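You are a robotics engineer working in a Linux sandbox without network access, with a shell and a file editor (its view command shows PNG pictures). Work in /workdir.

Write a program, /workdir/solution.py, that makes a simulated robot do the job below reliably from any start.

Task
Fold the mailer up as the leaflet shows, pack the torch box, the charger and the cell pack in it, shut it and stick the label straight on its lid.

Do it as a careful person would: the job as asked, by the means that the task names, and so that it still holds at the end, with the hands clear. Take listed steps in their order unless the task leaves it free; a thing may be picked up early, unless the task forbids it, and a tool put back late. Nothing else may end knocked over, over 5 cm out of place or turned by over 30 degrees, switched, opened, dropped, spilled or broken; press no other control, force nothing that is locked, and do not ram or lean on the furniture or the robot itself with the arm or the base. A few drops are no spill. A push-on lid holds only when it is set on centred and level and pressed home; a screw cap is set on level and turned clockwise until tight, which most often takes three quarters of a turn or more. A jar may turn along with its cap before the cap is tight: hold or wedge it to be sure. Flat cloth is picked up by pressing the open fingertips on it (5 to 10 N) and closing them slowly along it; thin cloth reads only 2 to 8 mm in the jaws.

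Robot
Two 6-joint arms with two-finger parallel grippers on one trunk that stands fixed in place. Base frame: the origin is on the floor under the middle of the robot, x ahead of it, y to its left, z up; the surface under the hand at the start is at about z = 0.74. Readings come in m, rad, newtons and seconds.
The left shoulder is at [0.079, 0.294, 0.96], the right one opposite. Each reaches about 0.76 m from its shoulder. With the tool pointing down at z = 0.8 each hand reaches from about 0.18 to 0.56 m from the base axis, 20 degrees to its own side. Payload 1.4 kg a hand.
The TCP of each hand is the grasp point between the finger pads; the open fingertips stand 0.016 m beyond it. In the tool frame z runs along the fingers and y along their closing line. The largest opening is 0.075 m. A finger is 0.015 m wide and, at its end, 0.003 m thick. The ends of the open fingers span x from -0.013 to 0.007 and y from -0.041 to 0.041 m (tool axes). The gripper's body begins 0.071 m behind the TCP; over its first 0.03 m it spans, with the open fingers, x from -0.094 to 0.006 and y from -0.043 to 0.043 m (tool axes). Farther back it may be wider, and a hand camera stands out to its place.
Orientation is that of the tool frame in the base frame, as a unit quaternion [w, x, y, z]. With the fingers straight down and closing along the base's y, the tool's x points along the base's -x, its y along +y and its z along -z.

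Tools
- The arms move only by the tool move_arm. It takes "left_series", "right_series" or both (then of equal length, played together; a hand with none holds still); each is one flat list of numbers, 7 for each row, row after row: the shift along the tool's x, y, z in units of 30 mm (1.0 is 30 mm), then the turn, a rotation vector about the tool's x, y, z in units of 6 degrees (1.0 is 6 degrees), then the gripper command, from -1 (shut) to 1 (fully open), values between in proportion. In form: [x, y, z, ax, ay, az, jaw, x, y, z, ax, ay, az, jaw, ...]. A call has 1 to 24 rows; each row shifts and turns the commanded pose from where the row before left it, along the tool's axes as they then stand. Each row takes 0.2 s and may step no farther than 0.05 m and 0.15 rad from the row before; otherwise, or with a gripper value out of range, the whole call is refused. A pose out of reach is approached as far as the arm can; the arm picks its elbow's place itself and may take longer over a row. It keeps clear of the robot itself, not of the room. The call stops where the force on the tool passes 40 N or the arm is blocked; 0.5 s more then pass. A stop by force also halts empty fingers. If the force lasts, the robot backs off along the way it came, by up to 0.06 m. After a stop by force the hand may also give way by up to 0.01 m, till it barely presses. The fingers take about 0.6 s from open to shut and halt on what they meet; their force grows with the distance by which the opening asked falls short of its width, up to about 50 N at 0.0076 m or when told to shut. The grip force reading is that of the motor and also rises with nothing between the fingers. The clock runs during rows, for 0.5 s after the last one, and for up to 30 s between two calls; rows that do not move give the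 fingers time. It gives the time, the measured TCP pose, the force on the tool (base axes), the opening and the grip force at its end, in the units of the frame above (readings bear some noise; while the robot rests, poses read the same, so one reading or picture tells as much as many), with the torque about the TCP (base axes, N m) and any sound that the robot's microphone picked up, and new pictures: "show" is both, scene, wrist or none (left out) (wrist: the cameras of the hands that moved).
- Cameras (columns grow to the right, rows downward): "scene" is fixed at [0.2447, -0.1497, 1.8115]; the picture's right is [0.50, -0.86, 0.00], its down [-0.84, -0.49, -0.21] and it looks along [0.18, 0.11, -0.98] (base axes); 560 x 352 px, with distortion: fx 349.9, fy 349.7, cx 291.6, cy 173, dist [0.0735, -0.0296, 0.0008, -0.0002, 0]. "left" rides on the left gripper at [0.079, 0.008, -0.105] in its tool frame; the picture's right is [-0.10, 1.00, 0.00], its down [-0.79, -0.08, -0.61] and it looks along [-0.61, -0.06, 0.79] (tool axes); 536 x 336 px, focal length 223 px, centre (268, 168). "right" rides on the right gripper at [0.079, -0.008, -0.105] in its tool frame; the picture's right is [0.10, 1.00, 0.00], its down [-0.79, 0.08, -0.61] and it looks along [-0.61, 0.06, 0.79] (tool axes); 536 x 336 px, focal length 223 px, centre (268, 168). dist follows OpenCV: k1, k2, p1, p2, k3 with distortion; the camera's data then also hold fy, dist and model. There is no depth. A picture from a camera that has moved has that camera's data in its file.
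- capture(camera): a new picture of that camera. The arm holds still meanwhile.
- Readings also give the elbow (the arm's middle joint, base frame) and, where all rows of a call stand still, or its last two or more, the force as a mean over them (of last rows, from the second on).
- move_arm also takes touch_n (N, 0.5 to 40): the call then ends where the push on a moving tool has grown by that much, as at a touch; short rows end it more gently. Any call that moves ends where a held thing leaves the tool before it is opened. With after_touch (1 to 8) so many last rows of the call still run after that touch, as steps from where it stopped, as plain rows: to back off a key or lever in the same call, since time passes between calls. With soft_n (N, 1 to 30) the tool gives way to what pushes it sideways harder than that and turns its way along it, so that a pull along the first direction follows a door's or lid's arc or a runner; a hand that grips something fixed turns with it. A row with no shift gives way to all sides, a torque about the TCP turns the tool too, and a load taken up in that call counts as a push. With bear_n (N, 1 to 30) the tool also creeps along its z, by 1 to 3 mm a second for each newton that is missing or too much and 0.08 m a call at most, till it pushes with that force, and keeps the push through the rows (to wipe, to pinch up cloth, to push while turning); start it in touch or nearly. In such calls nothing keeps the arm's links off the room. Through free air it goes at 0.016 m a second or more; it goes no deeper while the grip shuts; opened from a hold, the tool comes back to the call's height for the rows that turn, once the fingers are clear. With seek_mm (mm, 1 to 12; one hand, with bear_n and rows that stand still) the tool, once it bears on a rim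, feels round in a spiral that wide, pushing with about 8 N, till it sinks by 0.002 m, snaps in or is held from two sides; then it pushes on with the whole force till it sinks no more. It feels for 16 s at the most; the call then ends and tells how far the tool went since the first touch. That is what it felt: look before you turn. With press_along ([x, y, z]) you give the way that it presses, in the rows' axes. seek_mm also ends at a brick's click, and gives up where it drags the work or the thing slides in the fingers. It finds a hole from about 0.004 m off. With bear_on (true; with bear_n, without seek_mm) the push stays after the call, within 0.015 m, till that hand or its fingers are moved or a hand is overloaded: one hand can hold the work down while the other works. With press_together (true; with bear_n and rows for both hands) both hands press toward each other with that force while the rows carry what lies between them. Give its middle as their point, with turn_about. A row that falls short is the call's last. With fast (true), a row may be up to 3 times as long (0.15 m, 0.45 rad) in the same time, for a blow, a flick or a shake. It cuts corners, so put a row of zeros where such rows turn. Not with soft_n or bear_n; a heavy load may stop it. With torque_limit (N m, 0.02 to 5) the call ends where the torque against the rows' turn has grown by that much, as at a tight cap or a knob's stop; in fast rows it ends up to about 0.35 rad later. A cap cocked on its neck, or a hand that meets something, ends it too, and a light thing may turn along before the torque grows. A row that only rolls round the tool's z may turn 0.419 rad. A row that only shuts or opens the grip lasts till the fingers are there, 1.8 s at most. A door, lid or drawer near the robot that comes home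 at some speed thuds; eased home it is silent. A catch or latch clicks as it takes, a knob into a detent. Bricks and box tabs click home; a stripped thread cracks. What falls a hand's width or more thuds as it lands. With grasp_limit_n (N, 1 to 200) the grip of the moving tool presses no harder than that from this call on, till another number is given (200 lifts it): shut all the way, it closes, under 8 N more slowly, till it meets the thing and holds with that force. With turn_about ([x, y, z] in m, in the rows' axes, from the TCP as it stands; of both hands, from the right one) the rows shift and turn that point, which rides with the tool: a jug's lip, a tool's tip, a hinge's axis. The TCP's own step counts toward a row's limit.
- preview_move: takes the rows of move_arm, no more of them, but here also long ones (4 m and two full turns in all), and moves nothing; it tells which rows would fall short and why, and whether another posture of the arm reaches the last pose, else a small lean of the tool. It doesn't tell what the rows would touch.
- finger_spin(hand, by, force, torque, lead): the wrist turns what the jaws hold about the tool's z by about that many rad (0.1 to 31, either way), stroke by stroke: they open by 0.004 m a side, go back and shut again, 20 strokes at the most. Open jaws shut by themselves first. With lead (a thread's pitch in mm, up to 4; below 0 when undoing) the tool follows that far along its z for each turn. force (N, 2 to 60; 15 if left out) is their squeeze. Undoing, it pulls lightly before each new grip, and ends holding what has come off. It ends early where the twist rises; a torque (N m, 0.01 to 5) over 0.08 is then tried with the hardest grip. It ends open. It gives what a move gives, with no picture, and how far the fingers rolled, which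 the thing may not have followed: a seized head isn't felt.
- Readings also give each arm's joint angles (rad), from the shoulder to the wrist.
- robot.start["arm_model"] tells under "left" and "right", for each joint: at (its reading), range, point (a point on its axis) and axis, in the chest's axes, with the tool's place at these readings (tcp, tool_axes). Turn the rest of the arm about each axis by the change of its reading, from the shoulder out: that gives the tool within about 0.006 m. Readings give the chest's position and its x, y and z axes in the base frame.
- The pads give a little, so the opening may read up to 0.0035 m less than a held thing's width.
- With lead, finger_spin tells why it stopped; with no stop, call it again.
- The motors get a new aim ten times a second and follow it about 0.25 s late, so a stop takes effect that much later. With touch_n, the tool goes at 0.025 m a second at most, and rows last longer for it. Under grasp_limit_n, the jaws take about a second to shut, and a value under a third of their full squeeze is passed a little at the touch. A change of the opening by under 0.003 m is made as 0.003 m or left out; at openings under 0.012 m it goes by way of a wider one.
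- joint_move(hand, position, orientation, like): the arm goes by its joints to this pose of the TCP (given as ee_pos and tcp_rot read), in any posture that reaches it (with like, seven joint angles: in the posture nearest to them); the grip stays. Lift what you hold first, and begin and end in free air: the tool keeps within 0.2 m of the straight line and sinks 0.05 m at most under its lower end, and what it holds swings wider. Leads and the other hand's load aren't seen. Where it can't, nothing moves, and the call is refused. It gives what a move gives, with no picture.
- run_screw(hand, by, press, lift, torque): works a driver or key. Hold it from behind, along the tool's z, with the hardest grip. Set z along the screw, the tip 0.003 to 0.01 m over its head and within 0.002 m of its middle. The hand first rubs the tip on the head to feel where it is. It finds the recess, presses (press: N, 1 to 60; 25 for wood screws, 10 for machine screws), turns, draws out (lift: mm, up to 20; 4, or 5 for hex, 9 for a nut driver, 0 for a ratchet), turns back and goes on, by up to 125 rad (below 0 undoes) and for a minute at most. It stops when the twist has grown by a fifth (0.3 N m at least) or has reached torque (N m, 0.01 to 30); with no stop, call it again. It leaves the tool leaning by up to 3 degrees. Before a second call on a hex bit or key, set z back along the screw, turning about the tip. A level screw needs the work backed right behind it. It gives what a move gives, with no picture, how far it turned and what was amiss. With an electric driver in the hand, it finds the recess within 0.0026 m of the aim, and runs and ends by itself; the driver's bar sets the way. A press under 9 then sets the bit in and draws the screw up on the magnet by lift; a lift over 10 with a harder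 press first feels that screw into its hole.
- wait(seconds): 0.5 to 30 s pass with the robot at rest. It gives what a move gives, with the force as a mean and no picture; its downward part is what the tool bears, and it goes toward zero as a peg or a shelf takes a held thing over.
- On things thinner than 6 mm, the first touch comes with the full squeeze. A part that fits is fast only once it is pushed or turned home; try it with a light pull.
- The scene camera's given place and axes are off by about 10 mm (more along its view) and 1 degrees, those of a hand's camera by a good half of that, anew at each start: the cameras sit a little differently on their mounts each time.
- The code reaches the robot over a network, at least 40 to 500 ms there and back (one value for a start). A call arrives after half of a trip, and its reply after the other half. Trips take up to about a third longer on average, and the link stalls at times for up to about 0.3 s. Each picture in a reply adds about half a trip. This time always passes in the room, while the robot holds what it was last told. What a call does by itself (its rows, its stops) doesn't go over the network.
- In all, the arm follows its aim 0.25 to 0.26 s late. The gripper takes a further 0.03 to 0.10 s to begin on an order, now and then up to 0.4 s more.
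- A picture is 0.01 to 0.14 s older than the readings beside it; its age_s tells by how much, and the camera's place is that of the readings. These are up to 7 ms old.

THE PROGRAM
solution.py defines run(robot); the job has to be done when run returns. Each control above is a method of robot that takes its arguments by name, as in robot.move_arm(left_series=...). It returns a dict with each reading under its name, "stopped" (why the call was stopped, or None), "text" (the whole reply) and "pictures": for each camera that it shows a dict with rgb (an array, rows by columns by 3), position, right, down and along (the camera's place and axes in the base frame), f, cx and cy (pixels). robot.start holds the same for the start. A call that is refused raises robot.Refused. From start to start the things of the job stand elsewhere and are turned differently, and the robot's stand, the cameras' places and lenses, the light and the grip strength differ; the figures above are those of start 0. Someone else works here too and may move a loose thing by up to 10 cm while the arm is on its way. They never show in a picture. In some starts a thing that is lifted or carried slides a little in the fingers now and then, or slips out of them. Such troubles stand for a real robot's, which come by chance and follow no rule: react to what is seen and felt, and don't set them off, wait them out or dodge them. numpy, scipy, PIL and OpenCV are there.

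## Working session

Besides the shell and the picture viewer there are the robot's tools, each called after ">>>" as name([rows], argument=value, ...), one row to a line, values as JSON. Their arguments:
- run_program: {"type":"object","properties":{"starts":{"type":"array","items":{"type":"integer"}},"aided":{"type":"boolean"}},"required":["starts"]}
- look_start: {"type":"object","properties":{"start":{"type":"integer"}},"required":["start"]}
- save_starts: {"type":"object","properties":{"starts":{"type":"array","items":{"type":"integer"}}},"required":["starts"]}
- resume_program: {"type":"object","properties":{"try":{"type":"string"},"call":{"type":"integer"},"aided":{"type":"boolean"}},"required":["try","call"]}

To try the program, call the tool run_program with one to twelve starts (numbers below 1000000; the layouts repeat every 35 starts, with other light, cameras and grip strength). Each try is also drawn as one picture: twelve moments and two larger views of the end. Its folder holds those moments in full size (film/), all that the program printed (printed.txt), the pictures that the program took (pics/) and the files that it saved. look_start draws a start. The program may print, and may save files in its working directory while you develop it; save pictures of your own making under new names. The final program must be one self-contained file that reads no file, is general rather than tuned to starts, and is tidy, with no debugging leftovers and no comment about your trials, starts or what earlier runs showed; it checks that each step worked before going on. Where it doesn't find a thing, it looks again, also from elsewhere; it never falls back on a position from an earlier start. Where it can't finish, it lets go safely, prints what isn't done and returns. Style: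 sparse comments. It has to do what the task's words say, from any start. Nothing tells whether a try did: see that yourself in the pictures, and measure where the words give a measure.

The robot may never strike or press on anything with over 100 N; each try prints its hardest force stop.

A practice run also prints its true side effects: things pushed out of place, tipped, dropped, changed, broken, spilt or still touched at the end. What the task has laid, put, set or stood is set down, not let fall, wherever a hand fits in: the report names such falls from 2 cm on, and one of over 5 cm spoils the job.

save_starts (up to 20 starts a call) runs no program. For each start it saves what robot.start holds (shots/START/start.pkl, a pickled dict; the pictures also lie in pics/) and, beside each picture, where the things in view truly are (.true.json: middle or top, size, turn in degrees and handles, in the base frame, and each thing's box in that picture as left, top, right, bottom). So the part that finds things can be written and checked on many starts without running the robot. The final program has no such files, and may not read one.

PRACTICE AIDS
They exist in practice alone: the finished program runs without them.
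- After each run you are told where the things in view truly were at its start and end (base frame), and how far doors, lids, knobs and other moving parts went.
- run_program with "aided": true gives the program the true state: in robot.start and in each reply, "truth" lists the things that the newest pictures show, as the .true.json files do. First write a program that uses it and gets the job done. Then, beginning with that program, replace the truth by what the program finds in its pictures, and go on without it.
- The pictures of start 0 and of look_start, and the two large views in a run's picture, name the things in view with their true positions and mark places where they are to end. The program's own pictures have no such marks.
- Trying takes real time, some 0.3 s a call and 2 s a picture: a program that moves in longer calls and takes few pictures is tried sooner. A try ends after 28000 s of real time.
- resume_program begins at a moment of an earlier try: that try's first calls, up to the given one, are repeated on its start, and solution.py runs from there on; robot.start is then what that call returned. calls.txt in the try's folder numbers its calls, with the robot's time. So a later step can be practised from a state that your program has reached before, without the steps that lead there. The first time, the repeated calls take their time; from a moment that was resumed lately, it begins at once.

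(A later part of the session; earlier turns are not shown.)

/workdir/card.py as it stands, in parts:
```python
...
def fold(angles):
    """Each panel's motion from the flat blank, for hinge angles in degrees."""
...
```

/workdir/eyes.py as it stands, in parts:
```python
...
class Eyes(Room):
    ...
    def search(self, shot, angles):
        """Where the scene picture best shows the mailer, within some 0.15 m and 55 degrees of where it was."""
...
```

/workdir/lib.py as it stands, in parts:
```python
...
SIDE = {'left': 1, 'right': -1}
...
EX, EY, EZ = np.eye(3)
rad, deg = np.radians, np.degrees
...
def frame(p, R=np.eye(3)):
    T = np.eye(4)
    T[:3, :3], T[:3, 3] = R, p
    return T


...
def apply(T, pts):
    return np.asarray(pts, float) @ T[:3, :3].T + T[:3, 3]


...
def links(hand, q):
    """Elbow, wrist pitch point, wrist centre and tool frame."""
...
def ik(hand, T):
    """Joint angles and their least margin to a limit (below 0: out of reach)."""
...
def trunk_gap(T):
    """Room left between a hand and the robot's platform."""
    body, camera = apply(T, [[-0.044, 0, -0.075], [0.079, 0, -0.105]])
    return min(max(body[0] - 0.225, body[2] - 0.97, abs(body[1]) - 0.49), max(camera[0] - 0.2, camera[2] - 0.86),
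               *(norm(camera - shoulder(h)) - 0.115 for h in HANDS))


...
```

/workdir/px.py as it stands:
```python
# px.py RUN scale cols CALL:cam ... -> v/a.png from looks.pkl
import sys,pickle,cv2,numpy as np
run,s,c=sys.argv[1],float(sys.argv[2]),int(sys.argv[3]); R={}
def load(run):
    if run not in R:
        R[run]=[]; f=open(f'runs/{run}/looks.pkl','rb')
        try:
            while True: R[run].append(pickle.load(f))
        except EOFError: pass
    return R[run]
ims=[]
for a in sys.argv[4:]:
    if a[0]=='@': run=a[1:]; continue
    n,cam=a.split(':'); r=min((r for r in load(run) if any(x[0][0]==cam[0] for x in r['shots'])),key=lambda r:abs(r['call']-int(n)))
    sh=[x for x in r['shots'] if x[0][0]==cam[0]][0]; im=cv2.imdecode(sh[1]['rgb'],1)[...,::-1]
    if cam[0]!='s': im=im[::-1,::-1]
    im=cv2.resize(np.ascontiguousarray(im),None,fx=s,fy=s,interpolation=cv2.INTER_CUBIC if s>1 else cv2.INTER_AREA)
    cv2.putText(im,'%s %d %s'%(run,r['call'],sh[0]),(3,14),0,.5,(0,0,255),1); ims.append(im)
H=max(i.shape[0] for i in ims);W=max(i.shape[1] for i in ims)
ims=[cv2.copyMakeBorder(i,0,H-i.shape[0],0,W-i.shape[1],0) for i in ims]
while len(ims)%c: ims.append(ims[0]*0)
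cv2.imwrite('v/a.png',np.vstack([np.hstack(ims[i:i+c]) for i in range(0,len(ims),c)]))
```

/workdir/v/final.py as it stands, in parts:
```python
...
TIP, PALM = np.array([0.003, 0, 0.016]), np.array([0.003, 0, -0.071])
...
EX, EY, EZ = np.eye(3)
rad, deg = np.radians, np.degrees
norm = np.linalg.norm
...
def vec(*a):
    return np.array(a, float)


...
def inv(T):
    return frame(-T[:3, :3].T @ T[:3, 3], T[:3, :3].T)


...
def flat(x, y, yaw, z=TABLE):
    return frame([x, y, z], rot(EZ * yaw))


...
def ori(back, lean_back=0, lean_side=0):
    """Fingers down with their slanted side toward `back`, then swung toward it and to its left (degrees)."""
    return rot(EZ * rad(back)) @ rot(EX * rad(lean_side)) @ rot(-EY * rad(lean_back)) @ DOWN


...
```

>>> run_program(starts=[0], aided=true)

```text
start 0: the program ran to its end; ended at 55 s after 700 calls; force stops 0; side effects: none; picture: runs/113_start0/film.png
truly, at the start (base frame, m): mailer middle [0.419, 0.027, 0.741], turned -66.0 degrees; torch box middle [0.417, 0.414, 0.753], turned -135.0 degrees; mailer inside top [0.423, 0.028, 0.743], turned -66.0 degrees; charger middle [0.429, 0.304, 0.751], turned -2.0 degrees; cell pack middle [0.34, -0.338, 0.752], turned -29.0 degrees; label middle [0.506, -0.351, 0.815], turned -66.0 degrees; mailer left inner wall middle [0.339, 0.209, 0.741], turned to 0.0 degrees (shut 90.0, open 0.0); mailer left wall top middle [0.353, 0.178, 0.741], turned to 0.0 degrees (shut 90.0, open 0.0); mailer left outer wall middle [0.367, 0.146, 0.741], turned to 0.0 degrees (shut 90.0, open 0.0); mailer right front ear middle [0.384, -0.122, 0.741], turned to -0.0 degrees (shut 90.0, open 0.0); mailer left front ear middle [0.286, 0.102, 0.741], turned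 to -0.0 degrees (shut 90.0, open 0.0); mailer left back ear middle [0.454, 0.176, 0.741], turned to 0.0 degrees (shut 90.0, open 0.0); mailer front wall middle [0.334, -0.01, 0.741], turned to 0.0 degrees (shut 90.0, open 0.0); mailer right outer wall middle [0.471, -0.092, 0.741], turned to 0.0 degrees (shut 90.0, open 0.0); mailer right wall top middle [0.485, -0.124, 0.741], turned to 0.0 degrees (shut 90.0, open 0.0); mailer right inner wall middle [0.499, -0.156, 0.741], turned to 0.0 degrees (shut 90.0, open 0.0)
truly, at the end (base frame, m): mailer middle [0.419, 0.027, 0.741], turned -66.0 degrees; torch box middle [0.417, 0.414, 0.753], turned -135.0 degrees; mailer inside top [0.423, 0.028, 0.743], turned -66.0 degrees; charger middle [0.429, 0.304, 0.751], turned -2.0 degrees; cell pack middle [0.34, -0.338, 0.752], turned -29.0 degrees; label middle [0.506, -0.351, 0.815], turned -66.0 degrees; mailer left inner wall middle [0.339, 0.209, 0.741], turned to 0.0 degrees (shut 90.0, open 0.0); mailer left wall top middle [0.353, 0.178, 0.741], turned to 0.0 degrees (shut 90.0, open 0.0); mailer left outer wall middle [0.367, 0.146, 0.741], turned to 0.0 degrees (shut 90.0, open 0.0); mailer right front ear middle [0.384, -0.122, 0.741], turned to -0.0 degrees (shut 90.0, open 0.0); mailer left front ear middle [0.286, 0.102, 0.741], turned to -0.0 degrees (shut 90.0, open 0.0); mailer left back ear middle [0.454, 0.176, 0.741], turned to 0.0 degrees (shut 90.0, open 0.0); mailer front wall middle [0.334, -0.01, 0.741], turned to 0.0 degrees (shut 90.0, open 0.0); mailer right outer wall middle [0.471, -0.092, 0.741], turned to 0.0 degrees (shut 90.0, open 0.0); mailer right wall top middle [0.485, -0.124, 0.741], turned to 0.0 degrees (shut 90.0, open 0.0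); mailer right inner wall middle [0.499, -0.156, 0.741], turned to 0.0 degrees (shut 90.0, open 0.0)
truly, parts that move: mailer left inner wall turns from 90 (shut) to 0 (open) degrees: 0 at the start, 0 to 0 on the way, 0 at the end; mailer left wall top turns from 90 (shut) to 0 (open) degrees: 0 at the start, 0 to 0 on the way, 0 at the end; mailer left outer wall turns from 90 (shut) to 0 (open) degrees: 0 at the start, 0 to 0 on the way, 0 at the end; mailer right front ear turns from 90 (shut) to 0 (open) degrees: -0 at the start, -0 to -0 on the way, -0 at the end; mailer left front ear turns from 90 (shut) to 0 (open) degrees: -0 at the start, -0 to -0 on the way, -0 at the end; mailer left back ear turns from 90 (shut) to 0 (open) degrees: 0 at the start, 0 to 0 on the way, 0 at the end; mailer front wall turns from 90 (shut) to 0 (open) degrees: 0 at the start, 0 to 0 on the way, 0 at the end; mailer right outer wall turns from 90 (shut) to 0 (open) degrees: 0 at the start, 0 to 0 on the way, 0 at the end
every row is in reach
right hand would fall short: row 22, 23 (row 22: the arm would meet the robot's body; short by 0.008 m and 0.0 rad; no clear posture reaches the last pose from here; it does with the tool turned by [0.017, 0.489, 0.192] rad about the base axes)
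left hand would fall short: row 18, 19, 20, 21, 22, 23 (row 18: the arm would meet the robot's body; short by 0.008 m and 0.0 rad; no clear posture reaches the last pose from here)
every row is in reach
```

```bash
cd /workdir && cat > pf.py <<'E'
exec(open('lib.py').read())
import pickle,re
np.set_printoptions(precision=3,suppress=True,linewidth=170)
D=pickle.load(open('runs/113_start0/probe.pkl','rb'))
ev=[];free=[]
for h,way,t in D:
    m=re.search(r"\(row (\d+): ([^;]*); short by ([\d.]+) m",t)
    if t.startswith('every'): free.append((h,way[-1]))
    elif m and "robot's body" in m.group(2) and int(m.group(1))>2:
        k=int(m.group(1))-1; ev.append((h,frame(EX*min(float(m.group(3)),.01))@way[k]))
print(len(D),len(ev),len(free))
if __name__=='__main__':
  g=np.array([trunk_gap(T) for h,T in ev]); print(np.percentile(g,[0,5,25,50,75,90,95,99,100]))
  print('free',np.percentile([trunk_gap(T) for h,T in free],[0,5,25,50]))
  for i in np.argsort(-g)[:45]:
    h,T=ev[i]; q=ik(h,T)[0]; e,p,c,_=links(h,q); s=[1,SIDE[h],1]
    b,cam=apply(T,[[-0.044,0,-0.075],[0.079,0,-0.105]])
    print(h[0],'%.3f'%g[i],'cam',cam*s,'ctr',c*s,'pitch',p*s,deg(q).round())
E
python pf.py
```

```text
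700 445 132
[-0.044 -0.032 -0.019 -0.008  0.005  0.019  0.028  0.041  0.05 ]
free [-0.04  -0.038 -0.017  0.011]
l 0.050 cam [0.264 0.236 0.832] ctr [0.355 0.135 0.852] pitch [0.41  0.104 0.892] [-29.  60.  97.  81. -41.  65.]
l 0.046 cam [0.054 0.081 1.005] ctr [ 0.03  -0.023  1.092] pitch [ 0.031 -0.008  1.164] [-95.   9. 107.  52.  32. -10.]
r 0.045 cam [0.166 0.425 1.056] ctr [0.139 0.296 1.097] pitch [0.108 0.298 1.164] [  3. -56. 147.  64.  -7. -91.]
l 0.042 cam [0.259 0.155 0.914] ctr [0.333 0.043 0.945] pitch [0.362 0.015 1.006] [-43.  45.  93.  76. -35.  42.]
r 0.041 cam [0.206 0.34  0.998] ctr [0.158 0.271 1.106] pitch [0.145 0.275 1.179] [ 17. -44. 141.  71.  28. -92.]
l 0.040 cam [0.201 0.403 1.075] ctr [0.203 0.267 1.094] pitch [0.224 0.262 1.165] [-13. -22. 135.  85.  15.  78.]
l 0.040 cam [0.276 0.222 0.831] ctr [0.343 0.103 0.841] pitch [0.392 0.068 0.884] [-35.  62.  95.  77. -30.  58.]
l 0.039 cam [0.209 0.359 0.899] ctr [0.331 0.296 0.914] pitch [0.386 0.296 0.962] [ -1.  38. 121.  70. -28.  56.]
l 0.038 cam [0.124 0.421 1.029] ctr [0.167 0.319 1.11 ] pitch [0.152 0.316 1.182] [ 10. -42. 140.  71.  -7.  71.]
l 0.037 cam [0.173 0.379 1.024] ctr [0.178 0.267 1.103] pitch [0.169 0.27  1.177] [-15. -37. 139.  70.  -7.  69.]
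l 0.036 cam [0.111 0.409 1.052] ctr [0.123 0.276 1.084] pitch [0.093 0.287 1.151] [-21. -60. 150.  64.  29.  57.]
r 0.034 cam [0.249 0.211 0.865] ctr [0.312 0.102 0.921] pitch [0.336 0.084 0.989] [ 38.  37. 114.  54.  30. -47.]
r 0.033 cam [0.172 0.219 0.893] ctr [0.308 0.24  0.903] pitch [0.362 0.227 0.951] [ 14.  38. 125.  66. -31.  53.]
r 0.033 cam [0.281 0.476 0.82 ] ctr [0.325 0.369 0.893] pitch [0.379 0.383 0.942] [ -15.   42.  120.   67.   -1. -112.]
r 0.032 cam [0.219 0.279 0.954] ctr [0.299 0.175 0.996] pitch [0.323 0.162 1.064] [ 28.  16. 124.  62.  18. -39.]
r 0.031 cam [0.282 0.247 0.896] ctr [0.32  0.133 0.962] pitch [0.358 0.109 1.021] [ 33.  32. 111.  74.  28. -74.]
r 0.031 cam [0.231 0.435 0.819] ctr [0.338 0.372 0.879] pitch [0.402 0.389 0.91 ] [-15.  51. 112.  82.  23. -98.]
l 0.030 cam [0.162 0.106 0.89 ] ctr [0.291 0.066 0.916] pitch [0.295 0.062 0.99 ] [-45.  34. 118.  32. -29. -18.]
r 0.030 cam [0.124 0.428 0.98 ] ctr [0.15  0.359 1.096] pitch [0.138 0.351 1.169] [-33. -43. 143.  69.  32. -87.]
r 0.029 cam [0.233 0.102 0.825] ctr [0.297 0.06  0.939] pitch [0.281 0.076 1.009] [ 45.  28. 123.  11.  55. -30.]
r 0.028 cam [0.079 0.185 1.044] ctr [0.023 0.064 1.077] pitch [0.022 0.054 1.15 ] [ 99.  -3. 123.  67. -42.   3.]
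l 0.028 cam [0.093 0.11  0.947] ctr [0.02  0.054 1.049] pitch [0.028 0.104 1.102] [-99. -10. 141.   5.  40.  15.]
r 0.028 cam [ 0.003 -0.034  0.979] ctr [0.095 0.027 1.061] pitch [0.089 0.078 1.114] [ 83.  -5. 135.   6. -16.  80.]
r 0.027 cam [0.058 0.406 1.055] ctr [0.149 0.323 1.116] pitch [0.127 0.318 1.187] [-15. -48. 140.  70. -13. -48.]
r 0.027 cam [0.16  0.12  0.934] ctr [0.276 0.075 0.993] pitch [0.268 0.083 1.066] [ 46.  17. 123.  32.  29.  12.]
l 0.026 cam [0.165 0.066 0.886] ctr [0.296 0.095 0.917] pitch [0.334 0.062 0.971] [-41.  41. 111.  71.   8. -72.]
l 0.026 cam [0.214 0.486 0.886] ctr [0.29  0.399 0.961] pitch [0.324 0.413 1.025] [ 23.  21. 129.  60. -10.  94.]
l 0.024 cam [0.148 0.14  0.89 ] ctr [0.279 0.16  0.924] pitch [0.314 0.138 0.986] [-33.  30. 127.  56.  14. -58.]
l 0.024 cam [0.194 0.391 1.046] ctr [0.184 0.26  1.084] pitch [0.189 0.258 1.158] [-18. -31. 141.  74.  10.  77.]
l 0.024 cam [0.173 0.377 0.936] ctr [0.292 0.312 0.962] pitch [0.32  0.314 1.031] [  3.  15. 136.  52.  -6.  39.]
l 0.023 cam [0.153 0.36  1.043] ctr [0.148 0.238 1.106] pitch [0.133 0.249 1.177] [-35. -44. 141.  67.  10.  49.]
l 0.023 cam [0.294 0.27  0.859] ctr [0.311 0.146 0.915] pitch [0.353 0.12  0.97 ] [-32.  39. 116.  67. -17.  79.]
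r 0.022 cam [0.165 0.408 0.941] ctr [0.269 0.32  0.96 ] pitch [0.285 0.321 1.032] [ -5.   8. 144.  40. -14. -44.]
l 0.022 cam [ 0.185 -0.053  0.882] ctr [0.24  0.05  0.955] pitch [0.198 0.108 0.974] [-54.  24. 144. -63.   4. -63.]
l 0.021 cam [ 0.013 -0.003  0.957] ctr [0.085 0.026 1.07 ] pitch [0.085 0.026 1.144] [ -85.    3.  119.   58.   30. -101.]
l 0.021 cam [0.197 0.257 0.895] ctr [0.314 0.192 0.928] pitch [0.368 0.169 0.973] [-23.  37. 119.  77. -54.  63.]
r 0.021 cam [0.1   0.401 1.042] ctr [0.205 0.33  1.095] pitch [0.207 0.331 1.169] [-12. -27. 137.  72.  -3. -46.]
l 0.021 cam [0.158 0.195 0.888] ctr [0.26  0.126 0.95 ] pitch [0.259 0.127 1.024] [-41.  17. 135.  27. -15.   1.]
r 0.020 cam [0.144 0.396 0.912] ctr [0.264 0.367 0.971] pitch [0.291 0.376 1.04 ] [-18.  10. 139.  53.  23. -53.]
l 0.020 cam [0.154 0.219 0.88 ] ctr [0.291 0.213 0.894] pitch [0.308 0.207 0.966] [-21.  29. 137.  28. -55.   6.]
l 0.020 cam [0.192 0.26  0.91 ] ctr [0.273 0.151 0.932] pitch [0.293 0.137 1.002] [-35.  24. 131.  44.  -3.  22.]
r 0.020 cam [0.22  0.268 0.862] ctr [0.286 0.153 0.899] pitch [0.309 0.138 0.968] [ 33.  33. 129.  40.  14. -39.]
r 0.020 cam [0.22  0.098 0.803] ctr [0.293 0.039 0.904] pitch [0.281 0.053 0.976] [ 48.  36. 120.  10.  48. -22.]
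l 0.020 cam [0.229 0.383 0.936] ctr [0.277 0.262 0.98 ] pitch [0.302 0.257 1.049] [-10.   9. 138.  54.  -2.  67.]
r 0.019 cam [0.228 0.153 0.762] ctr [0.283 0.127 0.885] pitch [0.267 0.139 0.956] [ 38.  31. 138.  -5.  60. -41.]
```

```bash
cd /workdir && cat > pf2.py <<'E'
exec(open('pf.py').read().split("if __name__")[0])
FLIP_U, FLIP_Y = np.diag([-1., 1, 1]), np.diag([1., -1, 1])
exec(open('card.py').read())
M=flat(.386,.066,rad(-99))
def front(back):
    p=apply(fold({'floor':34,'F':0})['F'],vec(-62,-95.5,1.5)/1000); R=ori(0,27,56)
    p,R=FLIP_U@p,FLIP_U@R@FLIP_Y
    return M@frame(p-R@TIP,R)@frame(-EZ*back)
for b in (.07,.04,0):
    T=front(b); q=ik('right',T)[0]; e,p,c,_=links('right',q)
    print(b,apply(inv(M)@T,TIP),'%.3f'%trunk_gap(T),'cam',apply(T,[0.079,0,-0.105]),'ctr',c,'pitch',p,'elb',e,deg(q).round())
T=front(.07); q0=ik('right',T)[0]
L_=sorted(((norm((ik(h,U)[0]*([1,1,1,1,1,1] if h=='right' else [-1,1,1,1,-1,-1])-q0)*[2,2,2,1,1,.5]),i) for i,(h,U) in enumerate(ev)))[:12]
for d,i in L_:
    h,T=ev[i]; q=ik(h,T)[0]; e,p,c,_=links(h,q); s=[1,-SIDE[h],1]
    print(h[0],'%.2f %.3f'%(d,trunk_gap(T)),'cam',apply(T,[0.079,0,-0.105])*s,'ctr',c*s,'pitch',p*s,deg(q).round())
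E
python pf2.py
```

```text
700 445 132
0.07 [ 0.094 -0.12   0.124] -0.049 cam [ 0.173 -0.119  0.905] ctr [ 0.096 -0.024  0.967] pitch [ 0.089 -0.072  1.023] elb [ 0.069 -0.23   1.219] [ 83.  11. 144. -16. -49. -32.]
0.04 [ 0.08  -0.098  0.109] -0.032 cam [ 0.197 -0.109  0.89 ] ctr [ 0.12  -0.014  0.952] pitch [ 0.109 -0.065  1.005] elb [ 0.08  -0.205  1.213] [ 78.  17. 142. -24. -46. -37.]
0 [ 0.062 -0.069  0.089] -0.000 cam [ 0.229 -0.096  0.87 ] ctr [ 0.152 -0.001  0.932] pitch [ 0.136 -0.054  0.982] elb [ 0.098 -0.175  1.2  ] [ 73.  25. 139. -32. -42. -42.]
l 0.47 -0.028 cam [ 0.173 -0.133  0.868] ctr [ 0.126 -0.021  0.932] pitch [ 0.118 -0.053  0.999] [-77.  20. 139.  -6.  47.  18.]
l 0.55 -0.012 cam [ 0.18  -0.119  0.86 ] ctr [ 0.146 -0.049  0.973] pitch [ 0.128 -0.1    1.023] [-71.   8. 148. -23.  35.  11.]
r 0.57 -0.010 cam [ 0.18  -0.16   0.858] ctr [ 0.142 -0.068  0.953] pitch [ 0.125 -0.115  1.008] [ 71.   9. 152. -24. -43. -16.]
l 0.62 -0.010 cam [ 0.19  -0.127  0.835] ctr [ 0.142 -0.038  0.928] pitch [ 0.126 -0.089  0.979] [-73.  21. 148. -35.  46.  19.]
l 0.62 -0.028 cam [ 0.201 -0.085  0.898] ctr [ 0.117 -0.035  0.995] pitch [ 0.105 -0.092  1.04 ] [-78.   4. 146. -23.  19.  39.]
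r 0.63 -0.020 cam [ 0.187 -0.208  0.907] ctr [ 0.141 -0.08   0.927] pitch [ 0.136 -0.093  1.   ] [ 70.  15. 147.   7. -44. -30.]
r 0.67 0.002 cam [ 0.186 -0.09   0.862] ctr [ 0.176 -0.024  0.983] pitch [ 0.157 -0.071  1.037] [ 67.  12. 138. -12. -40.   3.]
l 0.69 -0.004 cam [ 0.183 -0.138  0.86 ] ctr [ 0.149 -0.069  0.973] pitch [ 0.128 -0.121  1.021] [-69.   4. 153. -27.  38.  11.]
r 0.71 -0.004 cam [ 0.176 -0.163  0.856] ctr [ 0.17  -0.054  0.939] pitch [ 0.158 -0.082  1.007] [ 66.  16. 142.  -3. -43.  -5.]
r 0.79 -0.027 cam [ 0.192 -0.133  0.916] ctr [ 0.104 -0.069  1.001] pitch [ 0.094 -0.122  1.051] [ 79.  -5. 152. -13. -23. -41.]
r 0.84 -0.036 cam [ 0.173 -0.137  0.924] ctr [ 0.058 -0.076  0.969] pitch [ 0.059 -0.138  1.009] [ 90.   2. 160. -39. -45. -55.]
l 0.94 -0.010 cam [ 0.205 -0.129  0.825] ctr [ 0.175 -0.031  0.915] pitch [ 0.161 -0.062  0.981] [-67.  25. 139. -12.  17.  24.]
```

```bash
cd /workdir && cat > pf3.py <<'E'
exec(open('lib.py').read()); exec(open('card.py').read())
FLIP_U, FLIP_Y = np.diag([-1., 1, 1]), np.diag([1., -1, 1])
def front(M,bend,tilt,back=0,steep=0):
    p=apply(fold({'floor':tilt,'F':bend})['F'],vec(-62,-95.5,1.5)/1000); R=ori(0,27,90-tilt-bend-steep)
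    p,R=FLIP_U@p,FLIP_U@R@FLIP_Y
    return M@frame(p-R@TIP,R)@frame(-EZ*back)
rc=lambda T:'%4.0f/%3.0f'%(1000*trunk_gap(T),200*ik('right',T)[1])
for x,y,yaw in((.386,.066,-99),(.38,.05,-90),(.365,.07,-105),(.38,.2,-100),(.38,0,-80)):
    M=flat(x,y,rad(yaw)); print(x,y,yaw)
    for t in(34,50):
      print(' t',t,'grasp',[rc(front(M,0,t,0,s)) for s in(0,8,16,24)],'appr',[rc(front(M,0,t,b,s)) for b,s in((.07,0),(.055,25),(.055,35),(.055,45))])
      print('      way',[rc(front(M,90*s,t*(1-s)**1.7)) for s in(.2,.4,.6,.8,1)],[rc(front(M,90*s**.7,t*(1-s)**1.3)) for s in(.2,.4,.6,.8,1)])
E
python pf3.py; grep -h -E "^#[0-9]+ over \|" runs/11[12]*/log.txt | cut -c1-80
```

```text
0.386 0.066 -99
 t 34 grasp ['  -0/127', '   8/135', '  19/145', '  30/157'] appr [' -49/109', '   3/149', '  26/170', '  51/194']
      way ['  -1/131', '   8/139', '  27/151', '  54/172', '  91/210'] ['  24/150', '  39/163', '  54/175', '  70/189', '  91/210']
 t 50 grasp ['  47/160', '  59/175', '  71/193', '  85/211'] appr ['  18/148', '  70/205', '  96/174', ' 122/141']
      way ['  29/152', '  25/151', '  35/158', '  57/175', '  91/210'] ['  62/185', '  64/188', '  67/190', '  75/195', '  91/210']
0.38 0.05 -90
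 t 34 grasp ['   1/ 82', '  10/ 94', '  21/109', '  32/126'] appr [' -49/ 55', '   8/118', '  32/148', '  57/181']
      way ['   1/ 88', '  10/ 99', '  29/119', '  56/151', '  94/202'] ['  26/116', '  41/136', '  56/154', '  73/174', '  94/202']
 t 50 grasp ['  50/130', '  61/150', '  74/172', '  87/196'] appr ['  18/116', '  76/202', ' 102/162', ' 129/121']
      way ['  31/118', '  27/118', '  37/129', '  59/155', '  94/202'] ['  65/163', '  66/168', '  70/173', '  78/182', '  94/202']
0.365 0.07 -105
 t 34 grasp [' -24/132', ' -16/158', '  -6/164', '   5/171'] appr [' -49/113', ' -11/166', '   1/178', '  23/192']
      way [' -25/154', ' -16/159', '   2/164', '  29/174', '  58/198'] ['  -0/166', '  14/172', '  29/177', '  42/185', '  58/198']
 t 50 grasp ['  22/172', '  34/183', '  46/195', '  59/207'] appr ['  18/168', '  42/205', '  67/183', '  92/160']
      way ['   5/168', '   1/166', '  10/168', '  31/176', '  58/198'] ['  37/188', '  38/188', '  41/187', '  46/189', '  58/198']
0.38 0.2 -100
 t 34 grasp ['  -7/143', '   2/161', '  12/152', '  23/143'] appr [' -49/127', '  -4/158', '  19/142', '  44/124']
      way ['  -7/163', '   2/157', '  20/149', '  47/133', '  84/105'] ['  18/149', '  32/139', '  47/131', '  63/121', '  84/105']
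 t 50 grasp ['  41/142', '  52/129', '  64/115', '  78/101'] appr ['  18/161', '  63/107', '  88/ 84', ' 114/ 59']
      way ['  22/147', '  19/148', '  28/143', '  50/131', '  84/105'] ['  55/122', '  57/120', '  60/119', '  68/116', '  84/105']
0.38 0 -80
 t 34 grasp ['  14/ 25', '  23/ 42', '  33/ 64', '  45/ 88'] appr [' -31/ -9', '  26/ 86', '  49/126', '  74/168']
      way ['  14/ 33', '  23/ 50', '  41/ 80', '  69/125', ' 105/190'] ['  39/ 74', '  54/102', '  68/127', '  85/155', ' 105/190']
 t 50 grasp ['  62/ 93', '  73/119', '  86/148', '  99/177'] appr ['  28/ 84', '  93/179', ' 118/135', ' 144/ 88']
      way ['  44/ 77', '  40/ 78', '  49/ 94', '  71/130', ' 105/190'] ['  77/136', '  78/145', '  82/152', '  90/164', ' 105/190']
#165 over | eLB=8 wL=14 floor=57 (400 36 -102)
#188 over | eLB=9 wL=14 floor=54 (386 36 -100)
#195 over | eLB=8 wL=15 floor=57 (414 35 -104)
#319 over | eLB=10 wL=14 floor=53 (347 -7 -96)
#151 over | B=57 eLB=8 wL=15 floor=57 (392 121 -94)
#162 over | eLB=8 wL=14 floor=57 (400 40 -100)
#132 over | B=58 eLB=9 wL=14 floor=58 (395 111 -93)
#145 over | B=56 eLB=9 wL=14 floor=49 (347 124 -97)
#225 over | eLB=7 wL=14 floor=53 (385 64 -104)
#286 over | B=57 eLB=9 wL=14 floor=57 (369 103 -99)
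#121 over | eLB=8 wL=15 floor=58 (409 51 -97)
#153 over | eLB=8 wL=14 floor=57 (398 23 -103)
#197 over | B=57 eLB=8 wL=14 floor=57 (405 44 -104)
#201 over | eLB=8 wL=13 floor=58 (389 37 -103)
#162 over | B=56 eLB=9 wL=15 floor=57 (404 62 -97)
#262 over | eLB=8 wL=12 floor=58 (394 50 -91)
#136 over | eLB=9 wL=14 floor=55 (383 83 -102)
#367 over | B=56 eLB=7 wL=13 floor=34 (380 73 -99)
#304 over | eLB=6 wL=14 floor=52 (385 74 -100)
#124 over | eLB=8 wL=13 floor=55 (386 61 -96)
#277 over | eLB=8 wL=12 floor=58 (385 46 -90)
#108 over | eLB=8 wL=14 floor=58 (399 55 -98)
```

```bash
cd /workdir && python px.py 112_start32 2 1 367:s 2>&1 | tail -2; python - <<'E'
import pickle
n,c,st,kn=pickle.load(open('/workdir/runs/112_start32/ck_back.pkl','rb'))
print(st['foot'],{k:(v[:2,3].round(3)) for k,v in st['things'].items()})
E
```

```text
0.7460000000000001 {'leaflet': array([0.946, 0.   ]), 'feeder': array([ 0.573, -0.18 ]), 'charger': array([0.521, 0.539]), 'cell pack': array([ 0.372, -0.286]), 'torch box': array([0.462, 0.454])}
```

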